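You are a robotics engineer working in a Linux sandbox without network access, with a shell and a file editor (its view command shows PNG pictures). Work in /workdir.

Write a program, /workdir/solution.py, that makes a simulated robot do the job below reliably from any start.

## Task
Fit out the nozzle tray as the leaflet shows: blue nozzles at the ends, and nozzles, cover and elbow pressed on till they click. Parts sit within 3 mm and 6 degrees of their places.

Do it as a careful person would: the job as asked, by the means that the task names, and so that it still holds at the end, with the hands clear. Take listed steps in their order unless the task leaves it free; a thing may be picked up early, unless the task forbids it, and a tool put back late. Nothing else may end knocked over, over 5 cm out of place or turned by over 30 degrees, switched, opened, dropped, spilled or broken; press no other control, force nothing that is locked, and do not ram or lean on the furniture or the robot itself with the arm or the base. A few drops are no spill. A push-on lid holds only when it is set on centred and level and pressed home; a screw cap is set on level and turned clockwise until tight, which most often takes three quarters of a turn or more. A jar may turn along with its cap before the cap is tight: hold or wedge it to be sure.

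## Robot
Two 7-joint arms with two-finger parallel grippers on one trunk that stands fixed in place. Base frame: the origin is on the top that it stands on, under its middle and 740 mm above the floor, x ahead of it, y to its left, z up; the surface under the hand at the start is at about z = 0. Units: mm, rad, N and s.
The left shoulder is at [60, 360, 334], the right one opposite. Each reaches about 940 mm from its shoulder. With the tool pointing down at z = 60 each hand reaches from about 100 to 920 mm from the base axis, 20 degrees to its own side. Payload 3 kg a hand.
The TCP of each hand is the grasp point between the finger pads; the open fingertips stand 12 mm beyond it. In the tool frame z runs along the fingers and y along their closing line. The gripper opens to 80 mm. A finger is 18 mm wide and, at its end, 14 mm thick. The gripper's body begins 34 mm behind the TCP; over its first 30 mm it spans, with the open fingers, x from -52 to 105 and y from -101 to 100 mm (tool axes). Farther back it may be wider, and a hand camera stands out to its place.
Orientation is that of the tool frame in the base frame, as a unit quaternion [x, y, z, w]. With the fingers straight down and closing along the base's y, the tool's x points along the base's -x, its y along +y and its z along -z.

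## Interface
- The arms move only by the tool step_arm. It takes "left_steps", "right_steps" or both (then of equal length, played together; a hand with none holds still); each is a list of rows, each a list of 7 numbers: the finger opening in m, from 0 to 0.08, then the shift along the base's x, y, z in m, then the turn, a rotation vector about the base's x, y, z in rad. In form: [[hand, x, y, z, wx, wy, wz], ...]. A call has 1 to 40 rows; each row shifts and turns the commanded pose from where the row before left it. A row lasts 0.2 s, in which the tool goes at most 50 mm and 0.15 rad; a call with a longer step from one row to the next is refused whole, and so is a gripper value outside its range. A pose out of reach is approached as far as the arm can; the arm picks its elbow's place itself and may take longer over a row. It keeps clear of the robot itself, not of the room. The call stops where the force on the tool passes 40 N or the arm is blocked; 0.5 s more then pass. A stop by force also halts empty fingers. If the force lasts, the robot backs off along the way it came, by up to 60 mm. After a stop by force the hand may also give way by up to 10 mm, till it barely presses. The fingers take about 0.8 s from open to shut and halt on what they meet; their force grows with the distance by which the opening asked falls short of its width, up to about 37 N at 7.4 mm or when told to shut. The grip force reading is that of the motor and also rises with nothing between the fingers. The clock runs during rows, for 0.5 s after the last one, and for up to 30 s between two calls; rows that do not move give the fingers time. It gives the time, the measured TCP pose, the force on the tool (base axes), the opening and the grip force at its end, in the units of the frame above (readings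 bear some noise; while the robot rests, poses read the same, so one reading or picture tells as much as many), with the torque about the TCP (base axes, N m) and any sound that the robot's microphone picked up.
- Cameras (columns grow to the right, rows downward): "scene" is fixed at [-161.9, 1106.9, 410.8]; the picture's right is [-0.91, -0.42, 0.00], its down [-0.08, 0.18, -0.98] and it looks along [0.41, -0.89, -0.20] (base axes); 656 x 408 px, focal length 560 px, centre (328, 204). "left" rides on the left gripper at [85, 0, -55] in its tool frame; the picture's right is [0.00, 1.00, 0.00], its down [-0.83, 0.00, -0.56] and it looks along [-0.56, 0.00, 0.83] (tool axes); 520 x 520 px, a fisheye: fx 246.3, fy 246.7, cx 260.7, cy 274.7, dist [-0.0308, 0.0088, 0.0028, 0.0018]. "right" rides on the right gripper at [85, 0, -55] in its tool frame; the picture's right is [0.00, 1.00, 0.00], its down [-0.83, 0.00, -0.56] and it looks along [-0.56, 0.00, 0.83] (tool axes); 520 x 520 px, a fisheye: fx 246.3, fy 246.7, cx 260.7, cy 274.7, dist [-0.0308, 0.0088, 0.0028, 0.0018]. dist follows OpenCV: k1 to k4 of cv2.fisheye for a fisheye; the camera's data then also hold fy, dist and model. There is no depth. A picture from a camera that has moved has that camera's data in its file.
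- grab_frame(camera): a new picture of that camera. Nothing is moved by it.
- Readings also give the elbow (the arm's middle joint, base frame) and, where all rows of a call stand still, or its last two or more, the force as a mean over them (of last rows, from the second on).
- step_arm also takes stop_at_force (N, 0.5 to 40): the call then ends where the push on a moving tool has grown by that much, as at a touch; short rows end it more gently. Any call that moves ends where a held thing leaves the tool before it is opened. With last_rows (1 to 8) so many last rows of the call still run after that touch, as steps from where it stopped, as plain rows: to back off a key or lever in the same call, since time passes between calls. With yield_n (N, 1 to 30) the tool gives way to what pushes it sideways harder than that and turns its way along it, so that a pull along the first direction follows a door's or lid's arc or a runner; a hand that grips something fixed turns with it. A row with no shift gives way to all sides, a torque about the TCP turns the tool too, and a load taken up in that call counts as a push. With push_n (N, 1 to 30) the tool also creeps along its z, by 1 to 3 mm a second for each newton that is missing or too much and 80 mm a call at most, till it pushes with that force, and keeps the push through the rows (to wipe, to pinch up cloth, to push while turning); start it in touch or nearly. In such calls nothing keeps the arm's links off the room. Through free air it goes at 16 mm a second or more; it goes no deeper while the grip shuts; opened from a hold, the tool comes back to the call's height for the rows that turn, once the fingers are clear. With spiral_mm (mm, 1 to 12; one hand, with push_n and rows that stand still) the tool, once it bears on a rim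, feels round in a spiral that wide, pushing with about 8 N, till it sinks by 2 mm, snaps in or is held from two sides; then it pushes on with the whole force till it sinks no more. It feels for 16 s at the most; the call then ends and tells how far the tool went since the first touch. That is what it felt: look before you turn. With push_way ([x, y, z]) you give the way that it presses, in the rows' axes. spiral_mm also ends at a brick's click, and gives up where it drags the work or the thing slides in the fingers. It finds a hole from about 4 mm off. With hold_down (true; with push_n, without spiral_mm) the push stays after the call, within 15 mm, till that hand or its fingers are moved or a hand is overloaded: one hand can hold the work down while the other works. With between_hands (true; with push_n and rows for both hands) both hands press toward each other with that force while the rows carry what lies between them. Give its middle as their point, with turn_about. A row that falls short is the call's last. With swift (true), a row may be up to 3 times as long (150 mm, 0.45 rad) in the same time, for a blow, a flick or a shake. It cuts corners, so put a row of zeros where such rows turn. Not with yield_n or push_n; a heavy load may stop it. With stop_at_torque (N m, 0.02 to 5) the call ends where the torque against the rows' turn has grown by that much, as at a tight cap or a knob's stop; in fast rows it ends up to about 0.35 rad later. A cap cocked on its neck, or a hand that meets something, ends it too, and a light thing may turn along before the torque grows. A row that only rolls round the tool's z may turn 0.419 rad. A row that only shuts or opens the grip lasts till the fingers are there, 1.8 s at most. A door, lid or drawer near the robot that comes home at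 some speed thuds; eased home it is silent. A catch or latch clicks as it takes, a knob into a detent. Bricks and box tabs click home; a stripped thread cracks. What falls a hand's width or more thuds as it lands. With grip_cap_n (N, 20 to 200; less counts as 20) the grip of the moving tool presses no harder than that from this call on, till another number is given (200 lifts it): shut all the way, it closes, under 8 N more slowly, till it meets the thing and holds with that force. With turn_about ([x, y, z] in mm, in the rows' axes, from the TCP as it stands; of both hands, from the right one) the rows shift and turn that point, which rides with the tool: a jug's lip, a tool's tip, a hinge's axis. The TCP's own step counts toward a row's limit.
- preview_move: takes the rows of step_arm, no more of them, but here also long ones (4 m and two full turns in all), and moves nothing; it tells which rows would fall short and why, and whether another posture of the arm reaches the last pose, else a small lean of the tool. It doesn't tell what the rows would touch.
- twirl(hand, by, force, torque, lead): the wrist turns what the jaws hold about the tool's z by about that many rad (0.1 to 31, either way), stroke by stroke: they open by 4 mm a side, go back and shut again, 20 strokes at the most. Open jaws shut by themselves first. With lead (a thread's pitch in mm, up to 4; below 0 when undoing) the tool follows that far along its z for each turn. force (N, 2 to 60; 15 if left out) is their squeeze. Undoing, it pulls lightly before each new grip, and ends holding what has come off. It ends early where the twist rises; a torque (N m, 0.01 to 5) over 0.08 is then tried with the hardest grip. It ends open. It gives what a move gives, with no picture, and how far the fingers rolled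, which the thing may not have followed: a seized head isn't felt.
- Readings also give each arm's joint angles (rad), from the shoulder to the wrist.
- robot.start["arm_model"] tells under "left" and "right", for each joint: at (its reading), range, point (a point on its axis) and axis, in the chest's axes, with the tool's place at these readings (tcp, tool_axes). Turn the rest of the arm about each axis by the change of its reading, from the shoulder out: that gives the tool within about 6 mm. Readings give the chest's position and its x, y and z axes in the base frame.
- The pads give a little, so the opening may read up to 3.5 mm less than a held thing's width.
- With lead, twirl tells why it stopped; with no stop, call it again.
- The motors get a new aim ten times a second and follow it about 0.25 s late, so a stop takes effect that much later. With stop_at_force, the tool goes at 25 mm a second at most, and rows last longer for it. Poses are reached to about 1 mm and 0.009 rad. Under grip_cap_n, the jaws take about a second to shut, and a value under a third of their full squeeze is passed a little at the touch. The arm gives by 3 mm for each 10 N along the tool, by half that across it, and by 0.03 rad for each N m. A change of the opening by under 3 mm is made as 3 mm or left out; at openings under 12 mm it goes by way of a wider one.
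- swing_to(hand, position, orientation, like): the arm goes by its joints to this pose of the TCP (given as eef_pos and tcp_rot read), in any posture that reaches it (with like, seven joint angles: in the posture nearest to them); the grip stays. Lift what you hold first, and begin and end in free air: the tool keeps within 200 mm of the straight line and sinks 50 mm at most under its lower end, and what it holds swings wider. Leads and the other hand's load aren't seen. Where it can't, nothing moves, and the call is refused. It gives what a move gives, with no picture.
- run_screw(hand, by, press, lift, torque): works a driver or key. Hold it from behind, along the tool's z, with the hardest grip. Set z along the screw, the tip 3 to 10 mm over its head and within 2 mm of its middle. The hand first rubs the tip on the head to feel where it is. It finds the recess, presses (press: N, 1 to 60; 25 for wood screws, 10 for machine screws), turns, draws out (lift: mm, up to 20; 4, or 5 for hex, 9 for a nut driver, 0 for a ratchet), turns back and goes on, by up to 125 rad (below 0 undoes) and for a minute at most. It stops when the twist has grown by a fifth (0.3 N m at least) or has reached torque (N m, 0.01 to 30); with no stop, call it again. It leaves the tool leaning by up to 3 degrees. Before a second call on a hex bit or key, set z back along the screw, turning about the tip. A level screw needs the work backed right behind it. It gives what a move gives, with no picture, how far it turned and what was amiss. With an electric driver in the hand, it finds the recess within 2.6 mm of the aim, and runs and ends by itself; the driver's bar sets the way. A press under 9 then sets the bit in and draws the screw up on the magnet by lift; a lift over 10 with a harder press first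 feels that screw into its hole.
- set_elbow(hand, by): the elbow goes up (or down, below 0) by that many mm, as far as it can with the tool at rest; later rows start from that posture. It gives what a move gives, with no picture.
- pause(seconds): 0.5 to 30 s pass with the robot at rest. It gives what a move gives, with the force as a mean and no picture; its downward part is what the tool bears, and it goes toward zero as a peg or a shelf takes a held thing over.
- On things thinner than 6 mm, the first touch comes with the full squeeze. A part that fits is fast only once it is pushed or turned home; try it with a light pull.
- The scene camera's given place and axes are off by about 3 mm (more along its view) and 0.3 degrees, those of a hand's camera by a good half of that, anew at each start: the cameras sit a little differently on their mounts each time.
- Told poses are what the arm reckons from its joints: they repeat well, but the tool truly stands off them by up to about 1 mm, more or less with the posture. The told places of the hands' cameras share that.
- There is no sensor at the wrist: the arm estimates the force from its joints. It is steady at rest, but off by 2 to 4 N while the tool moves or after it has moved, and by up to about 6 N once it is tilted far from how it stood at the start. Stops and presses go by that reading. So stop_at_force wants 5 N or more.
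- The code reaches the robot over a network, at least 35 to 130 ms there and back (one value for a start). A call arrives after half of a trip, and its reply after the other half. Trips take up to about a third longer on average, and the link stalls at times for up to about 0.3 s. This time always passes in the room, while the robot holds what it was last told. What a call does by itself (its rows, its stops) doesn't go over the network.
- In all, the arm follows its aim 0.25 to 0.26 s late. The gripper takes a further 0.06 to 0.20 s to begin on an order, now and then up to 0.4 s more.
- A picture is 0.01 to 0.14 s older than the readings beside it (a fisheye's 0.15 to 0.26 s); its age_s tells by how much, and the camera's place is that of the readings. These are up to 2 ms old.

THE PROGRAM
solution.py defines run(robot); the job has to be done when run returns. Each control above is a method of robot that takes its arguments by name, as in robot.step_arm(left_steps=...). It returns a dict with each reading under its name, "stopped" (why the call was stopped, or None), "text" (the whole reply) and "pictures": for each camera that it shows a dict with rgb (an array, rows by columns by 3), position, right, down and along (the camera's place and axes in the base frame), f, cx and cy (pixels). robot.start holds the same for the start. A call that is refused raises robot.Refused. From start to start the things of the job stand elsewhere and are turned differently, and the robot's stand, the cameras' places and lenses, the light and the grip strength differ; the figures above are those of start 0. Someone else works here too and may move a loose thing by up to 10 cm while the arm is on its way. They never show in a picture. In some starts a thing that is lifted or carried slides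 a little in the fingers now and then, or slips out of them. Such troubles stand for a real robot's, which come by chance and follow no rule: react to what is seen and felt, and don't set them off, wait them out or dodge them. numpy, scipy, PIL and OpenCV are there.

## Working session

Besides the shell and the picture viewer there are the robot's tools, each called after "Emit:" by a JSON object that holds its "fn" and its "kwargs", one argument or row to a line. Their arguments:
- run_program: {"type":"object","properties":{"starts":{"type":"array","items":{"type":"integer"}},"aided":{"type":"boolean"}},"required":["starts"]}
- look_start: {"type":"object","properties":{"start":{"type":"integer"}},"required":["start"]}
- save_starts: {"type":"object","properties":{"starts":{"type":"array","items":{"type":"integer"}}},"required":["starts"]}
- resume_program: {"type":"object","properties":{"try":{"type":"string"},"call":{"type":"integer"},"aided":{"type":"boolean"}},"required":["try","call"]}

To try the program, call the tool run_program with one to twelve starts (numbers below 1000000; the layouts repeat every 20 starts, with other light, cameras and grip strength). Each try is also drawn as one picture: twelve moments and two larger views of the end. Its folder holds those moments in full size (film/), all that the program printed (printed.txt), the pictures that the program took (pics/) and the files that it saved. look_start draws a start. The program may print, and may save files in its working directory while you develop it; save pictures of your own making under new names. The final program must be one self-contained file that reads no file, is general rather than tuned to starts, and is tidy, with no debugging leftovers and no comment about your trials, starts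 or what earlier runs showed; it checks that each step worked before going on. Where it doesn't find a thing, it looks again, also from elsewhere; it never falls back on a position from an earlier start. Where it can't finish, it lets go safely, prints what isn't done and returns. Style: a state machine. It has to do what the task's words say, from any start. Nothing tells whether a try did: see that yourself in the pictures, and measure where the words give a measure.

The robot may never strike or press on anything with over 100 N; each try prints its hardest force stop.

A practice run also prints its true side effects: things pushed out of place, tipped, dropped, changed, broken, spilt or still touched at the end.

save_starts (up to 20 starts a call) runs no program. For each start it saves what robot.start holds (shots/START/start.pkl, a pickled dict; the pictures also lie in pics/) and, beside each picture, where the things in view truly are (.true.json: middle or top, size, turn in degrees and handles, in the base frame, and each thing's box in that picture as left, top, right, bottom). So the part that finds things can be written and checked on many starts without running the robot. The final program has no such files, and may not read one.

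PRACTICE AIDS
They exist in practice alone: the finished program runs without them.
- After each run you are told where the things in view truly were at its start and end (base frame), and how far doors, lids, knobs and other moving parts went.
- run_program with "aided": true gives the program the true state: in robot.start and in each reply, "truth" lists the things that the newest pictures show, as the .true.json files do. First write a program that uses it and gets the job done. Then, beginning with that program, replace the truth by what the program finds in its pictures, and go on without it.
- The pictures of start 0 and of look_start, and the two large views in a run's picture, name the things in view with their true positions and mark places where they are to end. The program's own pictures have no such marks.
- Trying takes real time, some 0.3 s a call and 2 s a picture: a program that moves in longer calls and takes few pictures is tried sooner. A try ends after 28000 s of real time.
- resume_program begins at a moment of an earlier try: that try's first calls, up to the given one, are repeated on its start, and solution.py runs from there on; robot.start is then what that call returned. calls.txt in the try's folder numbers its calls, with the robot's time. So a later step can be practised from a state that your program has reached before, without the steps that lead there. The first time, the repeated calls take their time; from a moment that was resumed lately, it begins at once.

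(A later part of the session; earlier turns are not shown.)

```bash
cd /workdir; cat src/10_geometry.py src/20_models.py src/25_kit.py src/30_camera.py
```

```text
from collections import namedtuple
from contextlib import suppress
from functools import lru_cache, partial
from itertools import product

import cv2
import numpy as np
from scipy.spatial.transform import Rotation

# ---------------------------------------------------------------- frames (mm, rad; poses are 4 x 4 matrices)

EX, EY, EZ = np.eye(3)


def unit(v):
    v = np.asarray(v, float)
    return v / (np.linalg.norm(v, axis=-1, keepdims=True) + 1e-12)


def pose(p=(0, 0, 0), R=None):
    T = np.eye(4)
    T[:3, 3] = p
    if R is not None:
        T[:3, :3] = R
    return T


def shift(x=0.0, y=0.0, z=0.0):
    return pose((x, y, z))


def turn(axis, degrees):
    return pose(R=Rotation.from_rotvec(np.radians(degrees) * unit(axis)).as_matrix())


def twist(x):
    """The pose for a shift x[:3] and a rotation vector x[3:]."""
    return pose(x[:3], cv2.Rodrigues(np.array(x[3:], float))[0])


def inverse(T):
    return pose(-T[:3, :3].T @ T[:3, 3], T[:3, :3].T)


def apply(T, P):
    return np.asarray(P, float) @ T[:3, :3].T + T[:3, 3]


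def rotation_between(A, B):
    """The rotation vector, in the outer axes, that takes pose A to pose B."""
    return Rotation.from_matrix(B[:3, :3] @ A[:3, :3].T).as_rotvec()


def angle(a, b):
    return np.degrees(np.arccos(np.clip(unit(a) @ unit(b), -1, 1)))


def heading(v):
    return np.degrees(np.arctan2(v[1], v[0]))


def blend(A, B, s):
    R = Rotation.from_rotvec(s * rotation_between(A, B)).as_matrix() @ A[:3, :3]
    return pose(A[:3, 3] + s * (B[:3, 3] - A[:3, 3]), R)


def raised(T, by):
    return shift(z=by) @ T


def at_height(T, z):
    return raised(T, z - T[2, 3])


def level(T):
    return pose(T[:3, 3]) @ turn(EZ, heading(T[:3, 0]))


def wrap(degrees):
    return (degrees + 180) % 360 - 180


def across(axis):
    """Two unit vectors square to the axis and to each other."""
    u = unit(np.cross(axis, EX if abs(axis[0]) < 0.8 else EY))
    return u, np.cross(axis, u)


# ---------------------------------------------------------------- solids

class Line:
    """A straight edge."""

    def __init__(self, a, b):
        self.a, self.b = np.array(a, float), np.array(b, float)

    def edges(self, eye, step):
        n = max(2, int(np.linalg.norm(self.b - self.a) / step))
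        s = (np.arange(n)[:, None] + 0.5) / n
        return self.a + s * (self.b - self.a), np.tile(unit(self.b - self.a), (n, 1))


class Ring:
    """A round edge, such as the rim of a hole."""

    def __init__(self, centre, radius, axis=EZ):
        self.centre, self.radius, self.axis = np.array(centre, float), radius, unit(axis)

    def edges(self, eye, step):
        n = max(16, int(2 * np.pi * self.radius / step))
        a = np.arange(n)[:, None] * 2 * np.pi / n
        u, v = across(self.axis)
        return self.centre + self.radius * (np.cos(a) * u + np.sin(a) * v), np.cos(a) * v - np.sin(a) * u


class Rod:
    """A cylinder, or a cone's frustum, between two points; its rims may be rounded."""

    def __init__(self, a, b, ra, rb=None, fillet=0.0):
        self.a, self.b, self.fillet = np.array(a, float), np.array(b, float), fillet
        self.ra, self.rb = ra, ra if rb is None else rb
        self.length, self.axis = np.linalg.norm(self.b - self.a), unit(self.b - self.a)

    def distance(self, P):
        d = P - self.a
        h = d @ self.axis
        r = np.sqrt(np.maximum((d * d).sum(-1) - h * h, 0))
        dr = r - (self.ra + (self.rb - self.ra) * np.clip(h / self.length, 0, 1)) + self.fillet
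        dh = np.maximum(-h, h - self.length) + self.fillet
        return np.hypot(np.maximum(dr, 0), np.maximum(dh, 0)) + np.minimum(np.maximum(dr, dh), 0) - self.fillet

    def rim(self, centre, radius, outward, eye, step):
        """A rounded rim shows as its contour where it turns away from the eye, and by its shading elsewhere."""
        P, tangent = Ring(centre, radius, self.axis).edges(eye, step)
        radial = unit(P - centre)
        side, end = (radial * (eye - P)).sum(1, keepdims=True), (eye - P) @ outward[:, None]
        normal = unit(np.where(side * end < 0, abs(end) * radial + abs(side) * outward, radial + outward))
        return P + self.fillet * (normal - radial - outward), tangent

    def edges(self, eye, step):
        found = [self.rim(self.a, self.ra, -self.axis, eye, step), self.rim(self.b, self.rb, self.axis, eye, step)]
        d = eye - self.a
        h = d @ self.axis
        out = d - h * self.axis
        c = (self.ra + (self.rb - self.ra) * h / self.length) / (np.linalg.norm(out) + 1e-9)
        if abs(c) < 0.95:
            for side in (1, -1):
                n = c * unit(out) + side * np.sqrt(1 - c * c) * np.cross(self.axis, unit(out))
                inset = self.fillet * self.axis
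                found.append(Line(self.a + self.ra * n + inset, self.b + self.rb * n - inset).edges(eye, step))
        return np.vstack([p for p, _ in found]), np.vstack([t for _, t in found])

    def corners(self):
        return gather_edges([Ring(self.a, self.ra, self.axis), Ring(self.b, self.rb, self.axis)], None, 100)[0]

    def surface(self, step):
        levels = np.linspace(0, 1, int(np.ceil(self.length / step)) + 1)
        rings = [Ring(self.a + s * (self.b - self.a), self.ra + s * (self.rb - self.ra), self.axis) for s in levels]
        return np.vstack([gather_edges(rings, None, step)[0], self.a, self.b])


class Nut(Rod):
    """A level six-sided prism with a flat on top; its radius is that of the flats."""

    def spokes(self, first):
        return np.array([turn(self.axis, first + 60 * i)[:3, 2] for i in range(6)])

    def distance(self, P):
        h = (P - self.a) @ self.axis
        return np.maximum(((P - self.a) @ self.spokes(0).T).max(-1) - self.ra, np.maximum(-h, h - self.length))

    def edges(self, eye, step):
        rim = self.spokes(30) * self.ra / np.cos(np.pi / 6)
        lines = [Line(end + rim[i - 1], end + rim[i]) for end in (self.a, self.b) for i in range(6)]
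        return gather_edges(lines + [Line(self.a + r, self.b + r) for r in rim], eye, step)


class Box:
    """A block, square to the axes, between two corners."""

    def __init__(self, a, b):
        self.lo, self.hi = np.minimum(a, b).astype(float), np.maximum(a, b).astype(float)

    def distance(self, P):
        q = np.maximum(self.lo - P, P - self.hi)
        return np.linalg.norm(np.maximum(q, 0), axis=-1) + np.minimum(q.max(-1), 0)

    def edges(self, eye, step):
        """The contour of a flat block: on each side its lower edge if that side faces the eye, else its upper one."""
        lines = rectangle(*(self.hi - self.lo)[:2], self.hi[2], (self.lo + self.hi)[:2] / 2)
        for line in lines:
            if np.cross(line.b - line.a, EZ) @ (eye - line.a) > 0:
                line.a[2] = line.b[2] = self.lo[2]
        return gather_edges(lines, eye, step)

    def corners(self):
        return self.surface(1e6)

    def surface(self, step):
        ticks = [np.linspace(lo, hi, int(np.ceil((hi - lo) / step)) + 1) for lo, hi in zip(self.lo, self.hi)]
        P = np.stack(np.meshgrid(*ticks), -1).reshape(-1, 3)
        return P[self.distance(P) > -1e-6]


def gather_edges(items, eye, step):
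    parts = [item.edges(eye, step) for item in items]
    return np.vstack([p for p, _ in parts]), np.vstack([t for _, t in parts])


def rectangle(length, width, z, middle=(0, 0)):
    corners = [(middle[0] + sx * length / 2, middle[1] + sy * width / 2, z)
               for sx, sy in ((1, 1), (-1, 1), (-1, -1), (1, -1))]
    return [Line(corners[i - 1], corners[i]) for i in range(4)]


class Shape:
    """A thing's solids and the further edges (marks) by which it is seen, in its own frame."""

    def __init__(self, solids, marks=(), step=1.5):
        self.solids, self.step = solids, step
        self.drawn = [s for s in solids if isinstance(s, Rod)] + list(marks)
        self.corners = [s.corners() for s in solids]

    def distance(self, P):
        return np.min([s.distance(P) for s in self.solids], axis=0)

    def surface(self, step):
        return np.vstack([s.surface(step) for s in self.solids])

    def hides(self, P, eye, margin):
        """Which points cannot be seen from the eye because of this shape."""
        if not self.solids:
            return np.zeros(len(P), bool)
        way = np.r_[0.6, 1.2, np.arange(2.0, 20), np.arange(20.0, 90, 2)]
        rays = P[:, None] + way[:, None] * unit(eye - P)[:, None]
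        return self.distance(rays).min(1) < margin

    def outline(self, eye):
        """Points and tangents of the edges that show from the eye."""
        P, tangent = gather_edges(self.drawn, eye, self.step)
        seen = ~self.hides(P, eye, -0.12)
        return P[seen], tangent[seen]

# ---------------------------------------------------------------- the gripper, in its tool frame

TIP = 12.0


def fingers(gap):
    solids = []
    for side in (1, -1):
        for half_width, inner, outer, z0, z1 in ((9, 0, 14.5, -5.5, TIP), (9.5, 8, 18, -10, -5.5),
                                                 (10, 11, 21.5, -15, -10), (10.5, 13, 26.5, -34, -15)):
            solids.append(Box((-half_width, side * (gap / 2 + inner), z0), (half_width, side * (gap / 2 + outer), z1)))
    return solids


HAND_BODY = [Box((-21, -101, -50), (21, 101, -34)), Box((-27, -102, -65), (27, 102, -50)),
             Box((-32, -102, -102), (32, 102, -65)), Box((-52, -23, -82), (-20, 23, -39)),
             Rod((0, 0, -100), (0, 0, -215), 47), Box((-36, 0, -150), (36, 90, -108))]
HAND_ENDS = [(0, 102, -65), (0, -102, -65), (107, 0, -60)]
HAND_CAMERA = [Box((70, -18, -82), (107, 18, -42)), Box((30, -8, -95), (80, 8, -60))]


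def hand_shape(gap):
    return Shape(fingers(gap) + HAND_BODY + HAND_CAMERA)


@lru_cache(None)
def hand_points(gap):
    return np.vstack([Shape(fingers(gap)).surface(3.5), Shape(HAND_BODY + HAND_CAMERA).surface(14)])


def pointing_down(p, yaw):
    """The tool upright at p; at yaw 0 its camera is on the robot's side."""
    return pose(p) @ turn(EZ, yaw) @ turn(EY, 180)


def pad_marks(gap):
    """The edges of the two black finger pads, as the hand's own camera sees them."""
    marks = []
    for side in (1, -1):
        for a, b in (((8.75, 9.35, -2.5), (8.75, 9.16, 9)), ((5, 8.3, -5.5), (-6, 8.3, -5.5)),
                     ((8.75, 3.5, 12.44), (8.75, 7.5, 12.44)), ((-8.75, 3, -5.5), (-8.75, 7, -5.5))):
            marks.append(Line(*[(x, side * (gap / 2 + y), z) for x, y, z in (a, b)]))
    return Shape([], marks, step=0.7)

# ---------------------------------------------------------------- the kit
# The kit's frame lies on the table under the tray's middle; x runs along the tray to the robot's right.

HOLES = (-124, -80, -36, 36, 80, 124)
BOARD_TOP, TRAY_FLOOR, LINER_TOP, RIM, COVER_TOP, BOSS_TOP = 12, 30, 34, 58, 62, 77

TRAY = Shape([Box((-150, -31, BOARD_TOP), (150, 31, TRAY_FLOOR))]
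             + [Box((-150, s * 28, TRAY_FLOOR), (150, s * 31, RIM)) for s in (1, -1)]
             + [Box((s * 147, -31, TRAY_FLOOR), (s * 150, 31, RIM)) for s in (1, -1)],
             rectangle(300, 62, RIM) + rectangle(294, 56, RIM), step=4)
TRAY_HOLES = [Ring((x, 0, TRAY_FLOOR), 4.1) for x in HOLES]
BOARD = Box((-380, -75, -5), (380, 245, BOARD_TOP))
LABEL = Box((-61, -71, BOARD_TOP - 1), (61, -57, BOARD_TOP))
RACK, STAND = Box((-335, 77, 0), (-65, 103, 25)), Box((215, 70, 0), (245, 100, 25))
RAILS = [Box((x - 4, 155, 0), (x + 4, 225, 20)) for x in (-290, -90)]
CLAMPS = ([Box((x - 15, s * 31, 0), (x + 15, s * 44, 32)) for x in (-125, 0, 125) for s in (1, -1)]
          + [Box((s * 150, -20, 0), (s * 163, 20, 32)) for s in (1, -1)])
SOCKETS = [(-310 + 44 * i, 90) for i in range(6)] + [(230, 85)] + [(x, 0) for x in HOLES]
FIXTURES = Shape(TRAY.solids + [RACK, STAND] + RAILS + CLAMPS)
KIT = Shape(FIXTURES.solids + [BOARD],
            rectangle(300, 62, RIM) + [Ring((x, y, 25), 4.5) for x, y in SOCKETS[:6]]
            + rectangle(760, 320, BOARD_TOP, (0, 85)), step=6)

LEAFLET_WIDTH, LEAFLET_HEIGHT, LEAFLET_LEAN = 420, 297, 27
LEAFLET = Shape([Box((-LEAFLET_WIDTH / 2, 0, 0), (LEAFLET_WIDTH / 2, 120, LEAFLET_HEIGHT))])

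# Each part has its origin on its axis, in the face by which it bears on its seat or, for the plates, in the top face.
NOZZLE = Shape([Rod((0, 0, 0), (0, 0, 18), 8, fillet=0.6), Rod((0, 0, -12), (0, 0, 4), 4, fillet=1.7)],
               [Ring((0, 0, 18), 2.75)], step=1)
CONE = Shape([Rod((0, 0, 0), (0, 0, 16), 14), Rod((0, 0, 16), (0, 0, 22), 14, 0.5)], [Ring((0, 0, 0), 7.3)])
ELBOW = Shape([Rod((0, 0, 0), (0, 0, 21.8), 8.9), Rod((0, 0, 21.8), (0, 0, 24), 8.9, 7.2),
               Rod((0, 0, -12), (0, 0, 4), 5.85, fillet=1.8), Rod((0, 0, 15.5), (21, 0, 15.5), 5.5),
               Nut((20.2, 0, 15.5), (28.8, 0, 15.5), 6.4)], step=1)
LINER_PLATE, COVER_PLATE = Box((-146, -27, -4), (146, 27, 0)), Box((-150, -31, -4), (150, 31, 0))
LINER = Shape([LINER_PLATE, Rod((0, 0, 0), (0, 0, 16), 6.8)], [LINER_PLATE] + [Ring((x, 0, 0), 5) for x in HOLES], 3)
COVER = Shape([COVER_PLATE, Box((-146, -27.5, -10), (146, 27.5, -4)), Rod((0, 0, 0), (0, 0, 15), 12)],
              [COVER_PLATE, Ring((0, 0, 15), 6.3)], 3)


class Kind:
    """A sort of thing.

    paint: the materials it looks like.
    width: how wide it is across its axis or, for a plate, across its length.
    rests: the ways it can rest on level ground, each a pose with the turns about the vertical worth trying.
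    turns: the turns about its own axis that leave it the same.
    top, sides: where on its axis it is gripped from its top and from its side, each with its width there.
    """

    def __init__(self, name, shape, paint, width, rests, turns, top=None, sides=()):
        self.name, self.shape, self.paint, self.width, self.rests = name, shape, paint, width, rests
        self.turns, self.top, self.sides = turns, top, sides
        self.plate = width > 50
        self.least_area = 5000 if self.plate else 0.3 * width ** 2
        self.points = shape.surface(5 if self.plate else 2.5)

    def grounded(self, T, z=0.0):
        """Pose T with its middle over the origin and its lowest point at height z."""
        P = apply(T, self.points)
        return shift(*-P.mean(0)[:2], z - P[:, 2].min()) @ T

    def leanings(self, near):
        """Like rests, the ways it may lean or stand on its head after a fall; a plate lies much like pose near."""
        if self.plate:
            yaws = heading(near[:3, 0]) + np.array([-3, 0, 3])
            return [(self.grounded(turn(EY, pitch) @ turn(EX, roll), z), yaws)
                    for pitch, roll, z in product((-9, -4.5, 0, 4.5, 9), (-36, -18, 0, 18, 36), (-10, 0, 12, 26, 44))]
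        rolls = range(0, 360, 45) if len(self.turns) == 1 else [0]
        return [(self.grounded(turn(EY, tilt) @ turn(EZ, roll)), ROUND)
                for tilt, roll in product((30, 50, 70, 90, 110, 133, 156, 180), rolls)]

    def top_grips(self, lean=0):
        """The tool's poses, in the thing's frame, in which it is held for fitting."""
        return [pointing_down((0, 0, self.top[0]), yaw + 90 * self.plate) @ turn(EY, lean) for yaw in (0, 180)]


def lying(height, middle, roll=0):
    return shift(z=height) @ turn(EY, 90) @ turn(EZ, 90 + roll) @ shift(*np.negative(middle))


ROUND, HALF_ROUND = range(0, 360, 15), range(0, 180, 3)
WHITE_NOZZLE, BLUE_NOZZLE = (
    Kind(name, NOZZLE, paint, 16, [(lying(8, (0, 0, 6)), ROUND), (shift(), [0])], ROUND, (20, 16), [(-12, 8), (-3, 16)])
    for name, paint in (("white nozzle", {"white": 1, "cover": 0.7}), ("blue nozzle", {"blue": 1})))
SPLASH_CONE = Kind("cone", CONE, {"red": 1}, 28, [(shift(), [0]), (lying(14, (0, 0, 9)), ROUND)], ROUND,
                   (20.5, 28), [(0, 28), (4, 28), (8, 28), (12, 28)])
FEED_ELBOW = Kind("elbow", ELBOW, {"brass": 1}, 18,
                  [(lying(9, (5, 0, 11), 5), ROUND), (lying(9, (5, 0, 11), 175), ROUND), (shift(), ROUND)], [0],
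                  (22, 18), [(-11.5, 12), (-2, 18)])
TRAY_LINER = Kind("liner", LINER, {"liner": 1}, 54, [(shift(z=12), HALF_ROUND), (shift(z=4), HALF_ROUND)], [0, 180],
                  (16, 13.6))
TRAY_COVER = Kind("cover", COVER, {"cover": 1, "white": 0.5}, 62, [(shift(z=10), HALF_ROUND)], [0, 180], (16, 24))
EMPTY_TRAY = Kind("tray", Shape(TRAY.solids, TRAY.drawn + TRAY_HOLES, 4), {}, 62, [], [0, 180])
PARTS = (TRAY_LINER, TRAY_COVER, SPLASH_CONE, FEED_ELBOW, BLUE_NOZZLE, WHITE_NOZZLE)
LEVELS = {EMPTY_TRAY: 0, TRAY_LINER: LINER_TOP, TRAY_COVER: COVER_TOP}

# The leaflet's steps: the part, what it goes on, its seat there, how deep it goes in, how near its seat it has
# surely passed the last rim, and whether it clicks.
Step = namedtuple("Step", "kind base seat depth caught clicks")
STEPS = ([Step(TRAY_LINER, EMPTY_TRAY, shift(z=LINER_TOP), RIM - TRAY_FLOOR, 4, False)]
         + [Step(WHITE_NOZZLE, TRAY_LINER, shift(x), 12, 6.3, True) for x in HOLES[1:-1]]
         + [Step(BLUE_NOZZLE, TRAY_LINER, shift(x), 12, 6.3, True) for x in (HOLES[0], HOLES[-1])]
         + [Step(SPLASH_CONE, TRAY_LINER, shift(), 16, 2.5, False),
            Step(TRAY_COVER, EMPTY_TRAY, shift(z=COVER_TOP), 6, 3.5, True),
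            Step(FEED_ELBOW, TRAY_COVER, shift(z=BOSS_TOP - COVER_TOP), 12, 5, True)])

# ---------------------------------------------------------------- pictures

MOUNT = pose((85, 0, -55), np.array([(0, 1, 0), (-0.82625, 0, -0.5633), (-0.5633, 0, 0.82625)]).T)
LENS_FIELD = 1.04


def in_sight(tool, P):
    """Which points lie within the field of the tool's camera and well in front of its own fingers."""
    eye = MOUNT[:3, 3]
    ray = unit(apply(inverse(tool), P) - eye)
    return (ray @ MOUNT[:3, 2] > np.cos(LENS_FIELD - 0.04)) & (ray[..., 0] * (TIP - eye[2]) > ray[..., 2] * (12 - eye[0]))


class View:
    """One picture of a hand's camera, with the camera's pose corrected by its calibrated mount."""

    def __init__(self, picture, gap):
        axes = np.array([picture[k] for k in ("right", "down", "along")], float).T
        u, _, vt = np.linalg.svd(axes)
        self.tool = pose(picture["position"], u @ vt) @ inverse(MOUNT)
        self.gap = gap
        self.set_mount(MOUNT)
        self.centre = np.array([picture["cx"], picture["cy"]]) - 0.5
        self.focal = np.array([picture["f"], picture["fy"]])
        self.dist = np.array(picture["dist"], float)
        self.rgb = cv2.GaussianBlur(np.asarray(picture["rgb"], np.float32), (0, 0), 0.6)
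        h, w = self.rgb.shape[:2]
        own_body = self.rgb[int(0.89 * h):int(0.95 * h), int(0.35 * w):int(0.65 * w)]
        white = np.median(own_body.reshape(-1, 3), axis=0)
        self.rgb *= white.mean() / white
        self.rgb /= np.percentile(self.rgb[int(0.1 * h):int(0.8 * h), int(0.2 * w):int(0.8 * w)].mean(-1), 90)

    def set_mount(self, mount):
        self.T = self.tool @ mount
        self.eye = self.T[:3, 3]

    def off_axis(self, P):
        return np.arccos(np.clip(unit(P - self.eye) @ self.T[:3, 2], -1, 1))

    def project(self, P):
        c = (P - self.eye) @ self.T[:3, :3]
        r = np.hypot(c[..., 0], c[..., 1]) + 1e-9
        a = np.arctan2(r, c[..., 2])
        k, a2 = self.dist, a * a
        bent = a * (1 + a2 * (k[0] + a2 * (k[1] + a2 * (k[2] + a2 * k[3]))))
        return self.centre + self.focal * c[..., :2] * (bent / r)[..., None]

    def sample(self, uv):
        uv = uv.astype(np.float32)
        return cv2.remap(self.rgb, uv[..., 0], uv[..., 1], cv2.INTER_CUBIC, borderMode=cv2.BORDER_REPLICATE)
```

```bash
cd /workdir; cat src/40_fit.py src/45_find.py src/47_scene.py; cat dev/trace.py dev/inject.py dev/tr.sh dev/resume.sh
```

```text
# ---------------------------------------------------------------- fitting a shape's edges to pictures

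OPPONENT = np.array([[0.58, 0.58, 0.58], [1.4, -1.4, 0.0], [0.8, 0.8, -1.6]], np.float32)


def own_hand(view):
    """The blockers that a view always has: the hand that carries its camera."""
    return [(Shape(fingers(view.gap) + HAND_BODY[:3]), view.tool)]


def visible_outline(shape, T, view, blockers=()):
    """The shape's edges at pose T as this view shows them: points and tangents in the shape's frame."""
    P, tangent = shape.outline(apply(inverse(T), view.eye))
    world = apply(T, P)
    seen = view.off_axis(world) < LENS_FIELD - 0.05
    for blocker, at in blockers:
        back = inverse(at)
        seen &= ~blocker.hides(apply(back, world), apply(back, view.eye), 0.3)
    return P[seen], tangent[seen]


def image_normals(view, T, P, tangent):
    uv = view.project(apply(T, P))
    along = unit(view.project(apply(T, P + 0.1 * tangent)) - uv)
    return uv, np.stack([-along[:, 1], along[:, 0]], -1)


def find_edges(view, uv, normal, reach):
    """For each point the nearest strong edge along its normal: its offset in pixels and its contrast."""
    s = np.arange(-reach - 1.5, reach + 1.51, 0.5)
    side = np.stack([normal[:, 1], -normal[:, 0]], -1)
    line = uv[:, None] + s[:, None] * normal[:, None]
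    colour = sum(view.sample(line + k * side[:, None]) for k in (-1, 0, 1)) @ OPPONENT.T / 3
    slope = np.linalg.norm(colour[:, 4:] - colour[:, :-4], axis=-1)
    slope /= np.sqrt(colour[..., 0].mean(1, keepdims=True) + 0.1)
    left, mid, right, s = slope[:, :-2], slope[:, 1:-1], slope[:, 2:], s[3:-3]
    merit = np.sqrt(mid) * ((mid >= left) & (mid > right)) * np.exp(-0.7 * (s / reach) ** 2)
    i, k = np.arange(len(uv)), merit.argmax(1)
    left, mid, right = left[i, k], mid[i, k], right[i, k]
    offset = s[k] + 0.25 * (left - right) / np.minimum(left - 2 * mid + right, -1e-6)
    found = merit[i, k] > 0
    return np.where(found, offset, 0), np.where(found, mid, 0)


class Fit:
    """A fitted pose, with the share of the outline that lies on edges of the pictures."""

    def __init__(self, T, support):
        self.T, self.support = T, support


def fit_edges(shape, T, sights, sigma, frame=None, reaches=(5, 3, 2, 1.5)):
    """Refine pose T on sights, a list of (view, blockers).

    sigma tells how far the pose may stray along and about the axes of frame (mm, degrees; by default
    the base's axes at the shape's origin).
    """
    frame = pose(T[:3, 3]) if frame is None else frame
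    rest = inverse(frame) @ T
    sigma = np.r_[sigma[:3], np.radians(sigma[3:])]
    free = np.flatnonzero(sigma)

    def placed(x):
        full = np.zeros(6)
        full[free] = x * sigma[free]
        return frame @ twist(full) @ rest

    x, support = np.zeros(len(free)), 0.0
    for reach in reaches:
        now, found = placed(x), []
        for view, blockers in sights:
            P, tangent = visible_outline(shape, now, view, blockers)
            if len(P):
                uv, normal = image_normals(view, now, P, tangent)
                offset, contrast = find_edges(view, uv, normal, reach)
                found.append((view, P, uv + offset[:, None] * normal, normal, contrast))
        if not found:
            return Fit(T, 0.0)

        def misses(y):
            at = placed(y)
            return np.concatenate([((v.project(apply(at, P)) - aim) * n).sum(1) for v, P, aim, n, _ in found])

        contrast = np.concatenate([f[4] for f in found])
        trust = np.clip((contrast - 0.03) / 0.15, 0, 1)
        r = misses(x)
        J = np.stack([(misses(x + 0.01 * e) - r) / 0.01 for e in np.eye(len(x))], 1)
        dx = np.zeros(len(x))
        for scale in (1.0, 0.6, 0.4, 0.3):
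            w = trust / (1 + ((r + J @ dx) / (scale * reach)) ** 2) ** 2
            dx = -np.linalg.solve(J.T @ (w[:, None] * J) + np.eye(len(x)), J.T @ (w * r) + x)
        x = x + dx
        support = float(np.mean((np.abs(misses(x)) < 0.8) & (contrast > 0.06)))
    return Fit(placed(x), support)


def search_edges(shape, T, sights, spans, steps, frame=None):
    """The pose near T whose outline lies best on edges, from a grid along and about the axes of frame."""
    frame = pose(T[:3, 3]) if frame is None else frame
    ticks = [step * np.arange(-int(span / step), int(span / step) + 1) for span, step in zip(spans, steps)]
    moves = np.stack(np.meshgrid(*ticks), -1).reshape(-1, 6)
    poses = np.tile(np.eye(4), (len(moves), 1, 1))
    poses[:, :3, 3], poses[:, :3, :3] = moves[:, :3], Rotation.from_rotvec(np.radians(moves[:, 3:])).as_matrix()
    poses = frame @ poses @ inverse(frame) @ T
    strengths = []
    for view, blockers in sights:
        P, tangent = visible_outline(shape, T, view, blockers)
        if len(P):
            _, normal = image_normals(view, T, P, tangent)
            uv = view.project(P @ poses[:, :3, :3].transpose(0, 2, 1) + poses[:, None, :3, 3])
            one, other = (view.sample(uv + k * normal) @ OPPONENT.T for k in (1.3, -1.3))
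            step = np.linalg.norm(one - other, axis=-1) / np.sqrt(np.abs(one + other)[..., 0] / 2 + 0.1)
            strengths.append(step / (step + 0.25))
    if not strengths:
        return T
    farness = ((moves / np.maximum(spans, 1e-6)) ** 2).sum(1)
    return poses[(np.hstack(strengths).mean(1) - 0.01 * farness).argmax()]


def calibrate_mount(view):
    """Where the camera truly sits on the hand, from its own open finger pads; None if they are not made out."""
    marks = pad_marks(view.gap)
    P, tangent = marks.outline(np.zeros(3))
    _, normal = image_normals(view, view.tool, P, tangent)
    lateral = np.arange(-4, 4.1, 0.8)
    offsets = np.stack(np.meshgrid(lateral, lateral, np.arange(-9, 9.1)), -1).reshape(-1, 3) @ MOUNT[:3, :3].T
    uv = view.project(apply(view.tool, P[None] + offsets[:, None]))
    one, other = (np.abs(view.sample(uv + k * normal).mean(-1)) + 0.02 for k in (1.5, -1.5))
    start = view.tool @ pose(offsets[np.abs(np.log(one / other)).sum(1).argmax()])
    fit = fit_edges(marks, start, [(view, ())], (3, 3, 3, 0, 0, 0), reaches=(2, 1.5, 1.5))
    return inverse(fit.T) @ view.tool @ MOUNT if fit.support > 0.6 else None

# ---------------------------------------------------------------- finding things by colour and silhouette

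# Mean and spread of each material in log(r / b), log(r b / g g) and log brightness, after white balance.
MATERIALS = {
    "wood": ((0.50, -0.12, -0.28), (0.11, 0.04, 0.30)),
    "rack": ((0.66, -0.10, -0.45), (0.13, 0.05, 0.35)),
    "shade": ((0.80, -0.18, -1.30), (0.25, 0.10, 0.40)),
    "table": ((-0.11, -0.07, -0.27), (0.05, 0.03, 0.20)),
    "liner": ((-0.17, 0.0, -0.38), (0.05, 0.03, 0.22)),
    "cover": ((-0.03, -0.04, -0.02), (0.045, 0.03, 0.14)),
    "white": ((0.06, -0.03, 0.10), (0.09, 0.035, 0.30)),
    "dark": ((-0.03, 0.0, -1.6), (0.20, 0.12, 0.45)),
    "blue": ((-1.0, -0.04, -0.5), (0.25, 0.12, 0.45)),
    "red": ((1.15, 0.34, -0.5), (0.25, 0.10, 0.40)),
    "brass": ((0.95, -0.55, -0.7), (0.25, 0.18, 0.45)),
}
PLAN_HEIGHT = 20.0


def material_shares(rgb):
    r, g, b = np.moveaxis(np.log(np.maximum(rgb, 0) + 0.02), -1, 0)
    feature = np.stack([r - b, r + b - 2 * g, (r + g + b) / 3], -1)
    odds = {name: (1 + (((feature - np.float32(mean)) / np.float32(spread)) ** 2).sum(-1) / 6) ** -4.5
            / np.float32(np.prod(spread)) for name, (mean, spread) in MATERIALS.items()}
    total = sum(odds.values())
    return {name: value / total for name, value in odds.items()}


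def disc(size):
    return cv2.getStructuringElement(cv2.MORPH_ELLIPSE, (int(size) | 1,) * 2)


class Plan:
    """A view thrown on a level plane, a pixel a millimetre, with the share of each material in each pixel."""

    def __init__(self, view):
        self.view = view
        half = int(min(1.6 * (view.eye[2] - PLAN_HEIGHT), 440))
        self.corner = view.eye[:2] - half
        x, y = np.meshgrid(*[np.arange(2 * half, dtype=np.float32)] * 2)
        self.points = np.stack([x + self.corner[0], y + self.corner[1], np.full_like(x, PLAN_HEIGHT)], -1)
        self.valid = in_sight(view.tool, self.points)
        self.rgb = cv2.GaussianBlur(view.sample(view.project(self.points)), (0, 0), 0.6)
        self.shares = material_shares(self.rgb)

    def pixels(self, P):
        eye = self.view.eye
        scale = (eye[2] - PLAN_HEIGHT) / np.maximum(eye[2] - P[..., 2:], 5)
        return eye[:2] + (P[..., :2] - eye[:2]) * scale - self.corner

    def point(self, pixel, z):
        eye = self.view.eye
        return np.r_[eye[:2] + (pixel + self.corner - eye[:2]) * (eye[2] - z) / (eye[2] - PLAN_HEIGHT), z]

    def silhouette(self, shape, T, origin=(0, 0), size=None, scale=1.0):
        mask = np.zeros(self.valid.shape if size is None else (size, size), np.uint8)
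        for corners in shape.corners:
            hull = cv2.convexHull(((self.pixels(apply(T, corners)) - origin) * scale * 16).astype(np.int32))
            cv2.fillConvexPoly(mask, hull, 255, cv2.LINE_AA, 4)
        return mask > 180

    def likeness(self, kind):
        """How much each pixel looks like the kind; for small things, beyond what its wider surroundings do."""
        like = sum(weight * self.shares[name] for name, weight in kind.paint.items())
        if not kind.plate:
            wide = cv2.morphologyEx(cv2.blur(like, (3, 3)), cv2.MORPH_OPEN, np.ones((2 * kind.width + 3,) * 2))
            like = np.maximum(like - wide, 0) / np.maximum(1 - wide, 0.25)
        return like * self.valid

    def match(self, kind, like, pixel, search, poses):
        """Slide the silhouettes of the poses about the pixel; gives (overlap, pose) for each, the best first."""
        scale, radius = (0.4, 210) if kind.plate else (1.0, 45)
        size, wide = int(2 * radius * scale), int(2 * (radius + search) * scale)
        warp = np.c_[np.eye(2), radius + search - pixel] * scale
        window = cv2.warpAffine(cv2.blur(like, (int(1 / scale) | 1,) * 2), warp, (wide, wide))
        scored = []
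        for T in poses:
            inside = self.silhouette(kind.shape, T, pixel - radius, size, scale).astype(np.float32)
            band = cv2.dilate(inside, disc(11)) - cv2.dilate(inside, disc(3))
            overlap = (cv2.matchTemplate(window, inside, cv2.TM_CCORR)
                       / (cv2.matchTemplate(window, band, cv2.TM_CCORR) + inside.sum() + 1))
            _, best, _, at = cv2.minMaxLoc(overlap)
            moved = self.point(self.pixels(T[:3, 3]) + np.array(at) / scale - search, T[2, 3])
            scored.append((best, pose(moved, T[:3, :3])))
        return sorted(scored, key=lambda item: -item[0])


class Thing:
    """A thing of some kind at a pose, with the view in which it was last found."""

    def __init__(self, kind, T, view=None, score=1.0):
        self.kind, self.T, self.view, self.score = kind, T, view, score

    @property
    def middle(self):
        return apply(self.T, self.kind.points.mean(0))

    @property
    def merit(self):
        return self.score - np.linalg.norm(self.view.eye - self.middle) / 1000

    def shows_from(self, tool):
        return in_sight(tool, apply(self.T, self.kind.points)).mean() > 0.9

    @property
    def upright(self):
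        return angle(self.T[:3, 2], EZ) < (50 if self.kind.plate else 35)

    @property
    def upside_down(self):
        return angle(self.T[:3, 2], EZ) > 115


def blobs(like, kind):
    """The largest patches that look like the kind: their middle pixel, how far to search from it, and their mask."""
    solid = cv2.morphologyEx((cv2.blur(like, (3, 3)) > 0.35).astype(np.uint8), cv2.MORPH_OPEN, disc(0.35 * kind.width))
    _, labels, boxes, centres = cv2.connectedComponentsWithStats(solid)
    for label in 1 + np.argsort(-boxes[1:, 4])[:4 if kind.plate else 14]:
        search = int(np.clip(boxes[label, 2:4].max() / 2, 10, 120 if kind.plate else 25))
        if boxes[label, 4] > kind.least_area:
            yield centres[label], search, labels == label


def find_things(plan, kind, poses_at, taken, blockers, fallen):
    """The things of a kind that a plan shows outside the taken pixels.

    poses_at(pixel, rests) places rests under a pixel; if something has fallen, things may also lean.
    """
    like, found = plan.likeness(kind) * ~taken, []

    def best_fit(pixel, search, rests, sigma, most, doubt):
        things = [Thing(kind, pose(), plan.view, 0.0)]
        for overlap, T in distinct(plan.match(kind, like, pixel, search, poses_at(pixel, rests)), most):
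            fit = fit_edges(kind.shape, T, [(plan.view, blockers)], sigma)
            things.append(Thing(kind, fit.T, plan.view, (overlap + fit.support) / 2 - doubt))
        return max(things, key=lambda thing: thing.score)

    for pixel, search, blob in blobs(like, kind):
        while (like * blob).sum() > kind.least_area:
            sigma, most = ((4, 4, 6, 3, 3, 3), 1) if kind.plate else ((2, 2, 1, 2, 2, 8), 3)
            best = best_fit(pixel, search, kind.rests, sigma, most, 0)
            if fallen and 0.4 < best.score < 0.78:
                sigma = (4, 4, 8, 6, 6, 3) if kind.plate else (2, 2, 1.5, 6, 6, 8)
                leaning = best_fit(pixel, search, kind.leanings(best.T), sigma, 5, 0.06)
                best = max(best, leaning, key=lambda thing: thing.score)
            if best.score < (0.6 if kind.plate else 0.48):
                break
            found.append(best)
            like = like * ~cv2.dilate(plan.silhouette(kind.shape, best.T).astype(np.uint8), disc(5)).astype(bool)
    return sorted(found, key=lambda thing: -thing.score)


def distinct(matches, most):
    """The best matches that are good enough and differ in how they are turned, and the best with each end up."""
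    kept = []
    for overlap, T in matches:
        if overlap > max(0.3, matches[0][0] - 0.15):
            first_such = all(round(T[2, 2]) != round(other[2, 2]) for _, other in kept)
            new = all(np.linalg.norm(rotation_between(T, other)) > 0.3 for _, other in kept)
            if first_such or new and len(kept) < most:
                kept.append((overlap, T))
    return kept


def find_kit(views):
    """The kit's frame: first from the wooden board with the dark tray on it, then from the edges of both."""
    cell, half = 4.0, 120
    x, y = np.meshgrid(cell * np.arange(-half, 175 + half), cell * np.arange(-125 - half, 125 + half))
    P = np.stack([x, y, np.full_like(x, BOARD_TOP)], -1)
    total, seen = np.zeros(x.shape), np.zeros(x.shape)
    for view in views:
        shares = material_shares(view.sample(view.project(P)))
        total += in_sight(view.tool, P) * (shares["wood"] + shares["rack"] - 0.15)
        seen += in_sight(view.tool, P)
    wood, best = np.float32(total / np.maximum(seen, 1)), (-np.inf, None)
    window = P[:2 * half, :2 * half] - P[half, half] * (1, 1, 0)
    for yaw in range(-130, -49, 2):
        Q = apply(turn(EZ, -yaw), window)
        outside = BOARD.distance(Q)
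        pattern = 2.0 * ((outside <= 0) & (TRAY.distance(Q) > 0)) - (outside < 30)
< truncated lines 314-328 >
......, 0] for k in (-4, 4))
        total += in_sight(view.tool, P) * np.clip(np.log(np.abs(far) + 0.02) - np.log(np.abs(near) + 0.02), 0, 0.6)
        seen += in_sight(view.tool, P)
    step, best = np.float32(total / np.maximum(seen, 1)), (0.12, None)
    for yaw in np.arange(-12, 12.1, 0.5):
        along = np.arange(-LEAFLET_WIDTH // 8, LEAFLET_WIDTH // 8 + 1)
        rise = np.round(4 * along * np.tan(np.radians(yaw))).astype(int)
        score = np.mean([np.roll(step, (-j, -i), (0, 1)) for i, j in zip(along, rise)], axis=0)
        at = np.unravel_index(score.argmax(), score.shape)
        best = max(best, (score[at], kit @ shift(x[at], y[at]) @ turn(EZ, yaw)), key=lambda item: item[0])
    return None if best[1] is None else best[1] @ turn(EX, -LEAFLET_LEAN)

# ---------------------------------------------------------------- what stands where

class Scene:
    """The kit, the leaflet, the loose parts, those that are fitted, and the kinds of which one may have fallen."""

    def __init__(self):
        self.kit, self.leaflet, self.tray, self.loose, self.fitted = None, None, None, [], []
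        self.fallen = set()

    def set_up(self, views):
        self.kit = find_kit(views)
        if self.kit is not None:
            self.leaflet, self.tray = find_leaflet(views, self.kit), Thing(EMPTY_TRAY, self.kit)

    def grounds(self, without=None):
        """The level faces that a thing can rest on, as (box, pose)."""
        faces = [(box, self.kit) for box in (BOARD, RACK, STAND, TRAY.solids[0])]
        plates = [t for t in self.loose + self.fitted if t.kind.plate and t.kind is not without]
        return faces + [(t.kind.shape.solids[0], t.T) for t in plates]

    def ground(self, p, without=None):
        heights = [0.0]
        for box, T in self.grounds(without):
            q = apply(inverse(T), p)
            if np.all((box.lo < q)[:2] & (q < box.hi)[:2]):
                heights.append(apply(T, (q[0], q[1], box.hi[2]))[2])
        return max(heights)

    def resting_poses(self, plan, kind, pixel, rests):
        """How a thing seen at the pixel could rest: on the lowest ground that this line of sight allows."""
        if kind.plate:
            p = plan.point(pixel, BOARD_TOP + 10) - 10 * EZ
            return [pose(p) @ turn(EZ, yaw) @ rest for rest, yaws in rests for yaw in yaws]
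        poses = []
        for rest, yaws in rests:
            height = apply(rest, kind.points.mean(0))[2]
            if apply(rest, kind.points)[:, 2].min() < -2:
                sockets = [apply(self.kit, (x, y, 0)) for x, y in SOCKETS]
                places = [p + self.ground(p) * EZ for p in sockets]
                places = [p for p in places if np.linalg.norm(plan.pixels(p + height * EZ) - pixel) < 14]
            else:
                z = 0.0
                while self.ground(plan.point(pixel, z + height)) > z + 1.5:
                    z += 1
                places = [plan.point(pixel, z + height) - height * EZ]
                places[0][2] = max(self.ground(places[0]), z - 2) if z else 0.0
            poses += [pose(p) @ turn(EZ, yaw) @ rest for p in places for yaw in yaws]
        return poses

    def blockers(self, without=None):
        """What can hide a thing's edges."""
        things = [(t.kind.shape, t.T) for t in [self.tray] + self.fitted if t is not without]
        return things + [(Shape([RACK, STAND]), self.kit)]

    def taken(self, plan, kind):
        """The pixels that belong to something else than a loose thing of this kind."""
        taken = ~plan.valid
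        if self.leaflet is not None:
            eye, P = apply(inverse(self.leaflet), plan.view.eye), apply(inverse(self.leaflet), plan.points)
            crossing = eye[0] + (P[..., 0] - eye[0]) * eye[1] / np.minimum(eye[1] - P[..., 1], -1e-6)
            taken |= (P[..., 1] > -1) & (np.abs(crossing) < LEAFLET_WIDTH / 2 + 25)
        known = [(t.kind.shape, t.T) for t in self.fitted if kind.plate or not t.kind.plate]
        if kind.plate:
            known.append((TRAY, self.kit))
        else:
            known.append((Shape([LABEL]), self.kit))
            known += [(Shape(t.kind.shape.solids[-1:]), t.T) for t in self.loose + self.fitted if t.kind.plate]
        for shape, T in known:
            taken |= cv2.dilate(plan.silhouette(shape, T).astype(np.uint8), disc(5)).astype(bool)
        return taken

    def base(self, step):
        return next(t for t in [self.tray] + self.fitted if t.kind is step.base)

    def seat(self, step):
        return self.base(step).T @ step.seat

    def in_tray(self, T, above=0):
        """Whether a pose lies within the tray's walls, or at most so far above them."""
        return bool(np.all(np.abs(apply(inverse(self.kit), T[:3, 3])) < (150, 31, RIM + above)))

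    def spacing(self, P, without=None):
        """How far each point is from all that stands on the board and the table."""
        solids = [(FIXTURES, self.kit)] + [(t.kind.shape, t.T) for t in self.loose + self.fitted if t is not without]
        solids += [(LEAFLET, self.leaflet)] if self.leaflet is not None else []
        return np.min([shape.distance(apply(inverse(T), P)) for shape, T in solids], axis=0)

    def over_ground(self, P):
        return np.minimum(P[..., 2], BOARD.distance(apply(inverse(self.kit), P)))

    def room(self, tool, gap):
        """How near the hand comes to anything; its height over the ground counts 2 mm more."""
        P = apply(tool, hand_points(round(gap)))
        return min(self.spacing(P).min(), self.over_ground(P + 2 * EZ).min())

    def update(self, plan, kinds=PARTS):
        """Take in a plan: forget the loose things that it shows to be gone, and note those that it shows."""
        view = plan.view
        for kind in kinds:
            like = plan.likeness(kind)
            for old in [t for t in self.loose if t.kind is kind and t.shows_from(view.tool)]:
                if angle(view.eye - old.middle, EZ) < 40 and like[plan.silhouette(kind.shape, old.T)].mean() < 0.2:
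                    self.loose.remove(old)
            for new in find_things(plan, kind, partial(self.resting_poses, plan, kind), self.taken(plan, kind),
                                   self.blockers() + own_hand(view), kind in self.fallen):
                same = self.same_as(new)
                firm = [(t.kind.shape, t.T) for t in self.loose + self.fitted if t.kind.plate and t not in same]
                firm += [(FIXTURES, self.kit)] + ([(LEAFLET, self.leaflet)] if self.leaflet is not None else [])
                free = all(shape.distance(apply(inverse(T), new.middle)) > 1 for shape, T in firm)
                better = all(new.merit > t.merit - (0 if t.view is view else 0.1) for t in same)
                if free and better and new.shows_from(view.tool):
                    self.note(new)

    def same_as(self, new):
        reach = 150 if new.kind.plate else 14
        return [t for t in self.loose if t.kind is new.kind and np.linalg.norm(t.middle - new.middle) < reach]

    def note(self, new):
        self.loose = [t for t in self.loose if t not in self.same_as(new)] + [new]


# ======== dev tracing
import pickle, time, sys
_LOG=[]; _OUT=open('trace.txt','w'); _TRUTH=[None]; _JOB=[None]
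def tp(*a): print(*a,file=_OUT,flush=True)
def _f(T):
    return f"{np.round(T[:3,3],1)} r{np.round(np.degrees(Rotation.from_matrix(T[:3,:3]).as_rotvec()),1)}"
def _wrap_state(name):
    f=getattr(Job,name)
    def g(self):
        t=time.process_time(); tp(f"== {name} [{self.steps[0].kind.name if self.steps else ''}] t={self.left.readings['time_s']} call={_CALLS[0]}")
        _snap(self,name)
        if self.left.readings['time_s']>2200 and name not in('finish','lay_down'): print('WATCHDOG'); return None
        try: r=f(self)
        except Exception as e: tp('   !!',type(e).__name__,e); raise
        finally: _dump()
        if name in('choose','inspect','make_room') and self.grip and self.grip.arm and self.part:
            g_=self.grip; tp(f"   part {self.part.middle.round(1)} up={self.part.upright} sc={self.part.score:.2f} grip {g_.arm.side} cost {g_.cost:.1f}{' M'*g_.makeshift} w{g_.width:.1f} o{g_.opening:.0f} at {g_.tool[:3,3].round(1)} yaw {yaw_of(g_.tool):.0f} lean {angle(g_.tool[:3,2],-EZ):.0f} room {self.scene.room(g_.tool,g_.opening):.1f} cpu {time.process_time()-t:.1f}")
        return r
    g.__name__=name; setattr(Job,name,g)
for _n in 'survey choose search inspect make_room approach pick route hand_over lay_down present slip_in insert wring push_home press check recover finish'.split(): _wrap_state(_n)
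_CALLS=[0]; _SAVED=[0]
def _dump():
    with open('views.pkl','ab') as f:
        while _LOG: pickle.dump(_LOG.pop(0),f)
_take=Arm.take
def take(self,reply):
    v=_take(self,reply); v.index=_SAVED[0]; _SAVED[0]+=1; j=_JOB[0]
    _LOG.append(dict(side=self.side,pic=reply['pictures'][self.side],gap=self.gap,mount=self.mount,truth=reply.get('truth'),label=sys._getframe(2).f_code.co_name,
        hold=None if not j or j.holder is None else j.hold.copy(),part=None if not j or not j.part else (j.part.kind.name,j.part.T.copy()),
        kit=j and j.scene.kit,leaflet=j and j.scene.leaflet,tray=j and j.scene.tray and j.scene.tray.T,loose=j and [(t.kind.name,t.T,t.score) for t in j.scene.loose],fitted=j and [(t.kind.name,t.T) for t in j.scene.fitted]))
    _TRUTH[0]=reply.get('truth'); tp(f"   view {v.index} {self.side} {_LOG[-1]['label']} tool {v.tool[:3,3].round(1)} aimerr {(v.tool-self.aim)[:3,3].round(1) if hasattr(self,'aim') else ''}")
    return v
Arm.take=take
_fit=fit_edges
_NM={id(NOZZLE):'drip',id(CONE):'cone',id(ELBOW):'elbow',id(LINER):'liner',id(COVER):'cover',id(EMPTY_TRAY.shape):'nozzle tray'}
def fit_edges(shape,T,*a,**k):
    r=_fit(shape,T,*a,**k); who=sys._getframe(1).f_code.co_name
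    if who not in('best_fit','calibrate_mount'):
        s=''
        if _TRUTH[0] and id(shape) in _NM:
            P=shape.surface(10); c=apply(r.T,(P.min(0)+P.max(0))/2); c=c if shape is not ELBOW else apply(r.T,(10,0,6))
            ts=[t for t in _TRUTH[0] if _NM[id(shape)] in t['name']]
            if ts:
                t=min(ts,key=lambda t:np.linalg.norm(c-t['centre'])); s=f" ERR {(c-t['centre']).round(1)} tilt {angle(r.T[:3,2],EZ):.1f}/{t['tilt']} yaw {heading(r.T[:3,0]):.1f}/{t['yaw']}"
        tp(f"   fit {who} {_NM.get(id(shape))} sup {r.support:.2f} at {r.T[:3,3].round(1)} d {(r.T-T)[:3,3].round(1)}{s}")
    return r
_fih=Job.find_in_hand
def find_in_hand(self,view):
    old=self.hold; _fih(self,view); d=self.hold@inverse(old); tp('   hold',self.hold[:3,3].round(1),'change',(self.hold-old)[:3,3].round(1),np.degrees(rotation_between(old,self.hold)).round(1))
Job.find_in_hand=find_in_hand
_follow=Arm.follow
def follow(self,path,opening=None,**o):
    r=_follow(self,path,opening,**o); who=sys._getframe(1).f_code.co_name
    if who=='slide': tp(f"   joints {self.side} {self.aim[:3,3].round(0)} yaw {yaw_of(self.aim):.0f} lean {angle(self.aim[:3,2],-EZ):.0f} {np.round(r[self.side+'_joint angles'],1)}")
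    if who!='slide' or r['halted'] or r.get('heard'):
        tp(f"   {who} {self.side} {o or ''} at {self.measured[:3,3].round(1)} goal {path[-1][:3,3].round(1)} F {r[self.side+'_ft_force']} gap {self.gap} {r.get('heard') or ''} {(r['halted'] or '').split('hand): ')[-1][:50]}", [l for l in r['text'].splitlines() if 'first touch' in l] if 'spiral_mm' in o else '')
    return r
Arm.follow=follow
_swing=Arm.swing
def swing(self,goal,like=None):
    b=np.round(self.readings[self.side+'_joint angles'],1); _swing(self,goal,like); tp(f"   swing {self.side} {b} -> {np.round(self.readings[self.side+'_joint angles'],1)} err {(self.measured-goal)[:3,3].round(1)}")
Arm.swing=swing
class _Counting:
    def __init__(s,r): s.r=r; s.start=r.start; s.Refused=r.Refused
    def __getattr__(s,n):
        _CALLS[0]+=1; return getattr(s.r,n)
import io,base64,types
_FIXED=list(PARTS)+[EMPTY_TRAY]+list(STEPS)
class _P(pickle.Pickler):
    def persistent_id(s,o):
        for i,x in enumerate(_FIXED):
            if o is x: return str(i)
        if isinstance(o,_Counting): return 'robot'
        if isinstance(o,dict) and 'rgb' in o: return 'none'
        if isinstance(o,np.ndarray) and o.size>100000: return 'none'
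        if isinstance(o,type) and globals().get(o.__name__) is o and o.__module__==__name__: return 'c'+o.__name__
def _snap(j,name):
    b=io.BytesIO(); _P(b).dump((name,j,_SAVED[0]))
    with open('snaps.txt','a') as f: print(_CALLS[0],name,base64.b64encode(b.getvalue()).decode(),file=f)
RESUME=None
Rod.fillet=0.0
def run(robot):
    global MOST_TROUBLES; MOST_TROUBLES=DEV_TROUBLES
    np.set_printoptions(suppress=True); r=_Counting(robot)
    if RESUME:
        class U(pickle.Unpickler):
            def persistent_load(s,i): return r if i=='robot' else None if i=='none' else globals()[i[1:]] if i[0]=='c' else _FIXED[int(i)]
        name,j,_SAVED[0]=U(io.BytesIO(base64.b64decode(RESUME[1]))).load(); _CALLS[0]=RESUME[0]; _SAVED[0]=0
        for k,v in vars(Job(r) if 0 else j).items(): pass
        _JOB[0]=j; first=getattr(j,name)
        if 'experiment' in globals(): experiment(j); _dump(); return
        real=j.survey; j.survey=lambda:(j.__dict__.pop('survey'),first)[1]
    else: j=Job(r)
    _JOB[0]=j; j.run(); _dump(); tp('END',j.left.readings['time_s'],[s.kind.name for s in j.steps])
DEV_TROUBLES=9

# dev only: let go of carried things at random, to practise the recovery
_RNG=[None]; _fol2=Arm.follow; _DROPPED={}
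P_DROP={'plate':0.35,'small':0.22}
def follow2(self,path,opening=None,**o):
    j=_JOB[0]
    if _RNG[0] is None: _RNG[0]=np.random.default_rng(int(abs(self.robot.start['left_eef_pos'][0]*10+self.robot.start['right_eef_pos'][1]*1000))+SEED)
    if j and j.holder is self and len(path)>3 and not o and opening is None and sys._getframe(2).f_code.co_name=='go' and sys._getframe(3).f_code.co_name=='travel':
        k=j.part.kind
        if _RNG[0].random()<P_DROP['plate' if k.plate else 'small'] and _DROPPED.get(len(j.steps),0)<1:
            _DROPPED[len(j.steps)]=1
            n=int(_RNG[0].integers(1,len(path)-1)); _fol2(self,path[:n]+[path[n-1]]); tp('   INJECT drop',k.name,self.aim[:3,3].round())
            _fol2(self,[self.aim],self.gap+12); r=_fol2(self,[raised(self.aim,1)],0); r['halted']='injected drop'; return r
    return _fol2(self,path,opening,**o)
Arm.follow=follow2
SEED=0
#!/bin/bash
# usage: tr.sh RUN [from-pattern]  short trace
grep -v "   slide .* gap [0-9.]* *$\|   joints\|view \|== route\|   grip \|   hold" /workdir/runs/$1*/trace.txt | sed 's/{.stop_at_force.: [0-9]*}//; s/the force on the tool changed by as much as was as/TOUCH/; s/  */ /g; s/\[ /[/g' | cut -c1-190
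#!/bin/bash
# usage: resume.sh RUN CALL [STATE] [extra.py]
cd /workdir; L=$(grep "^$2 $3" runs/$1*/snaps.txt | head -1); set -- "$1" "$2" "$3" "$4"
echo "RESUME=($2,'$(echo $L | cut -d' ' -f3)')" > /tmp/res.py; echo "resume at $(echo $L | cut -d' ' -f1,2)"
dev/build.sh dev/trace.py /tmp/res.py $4
```

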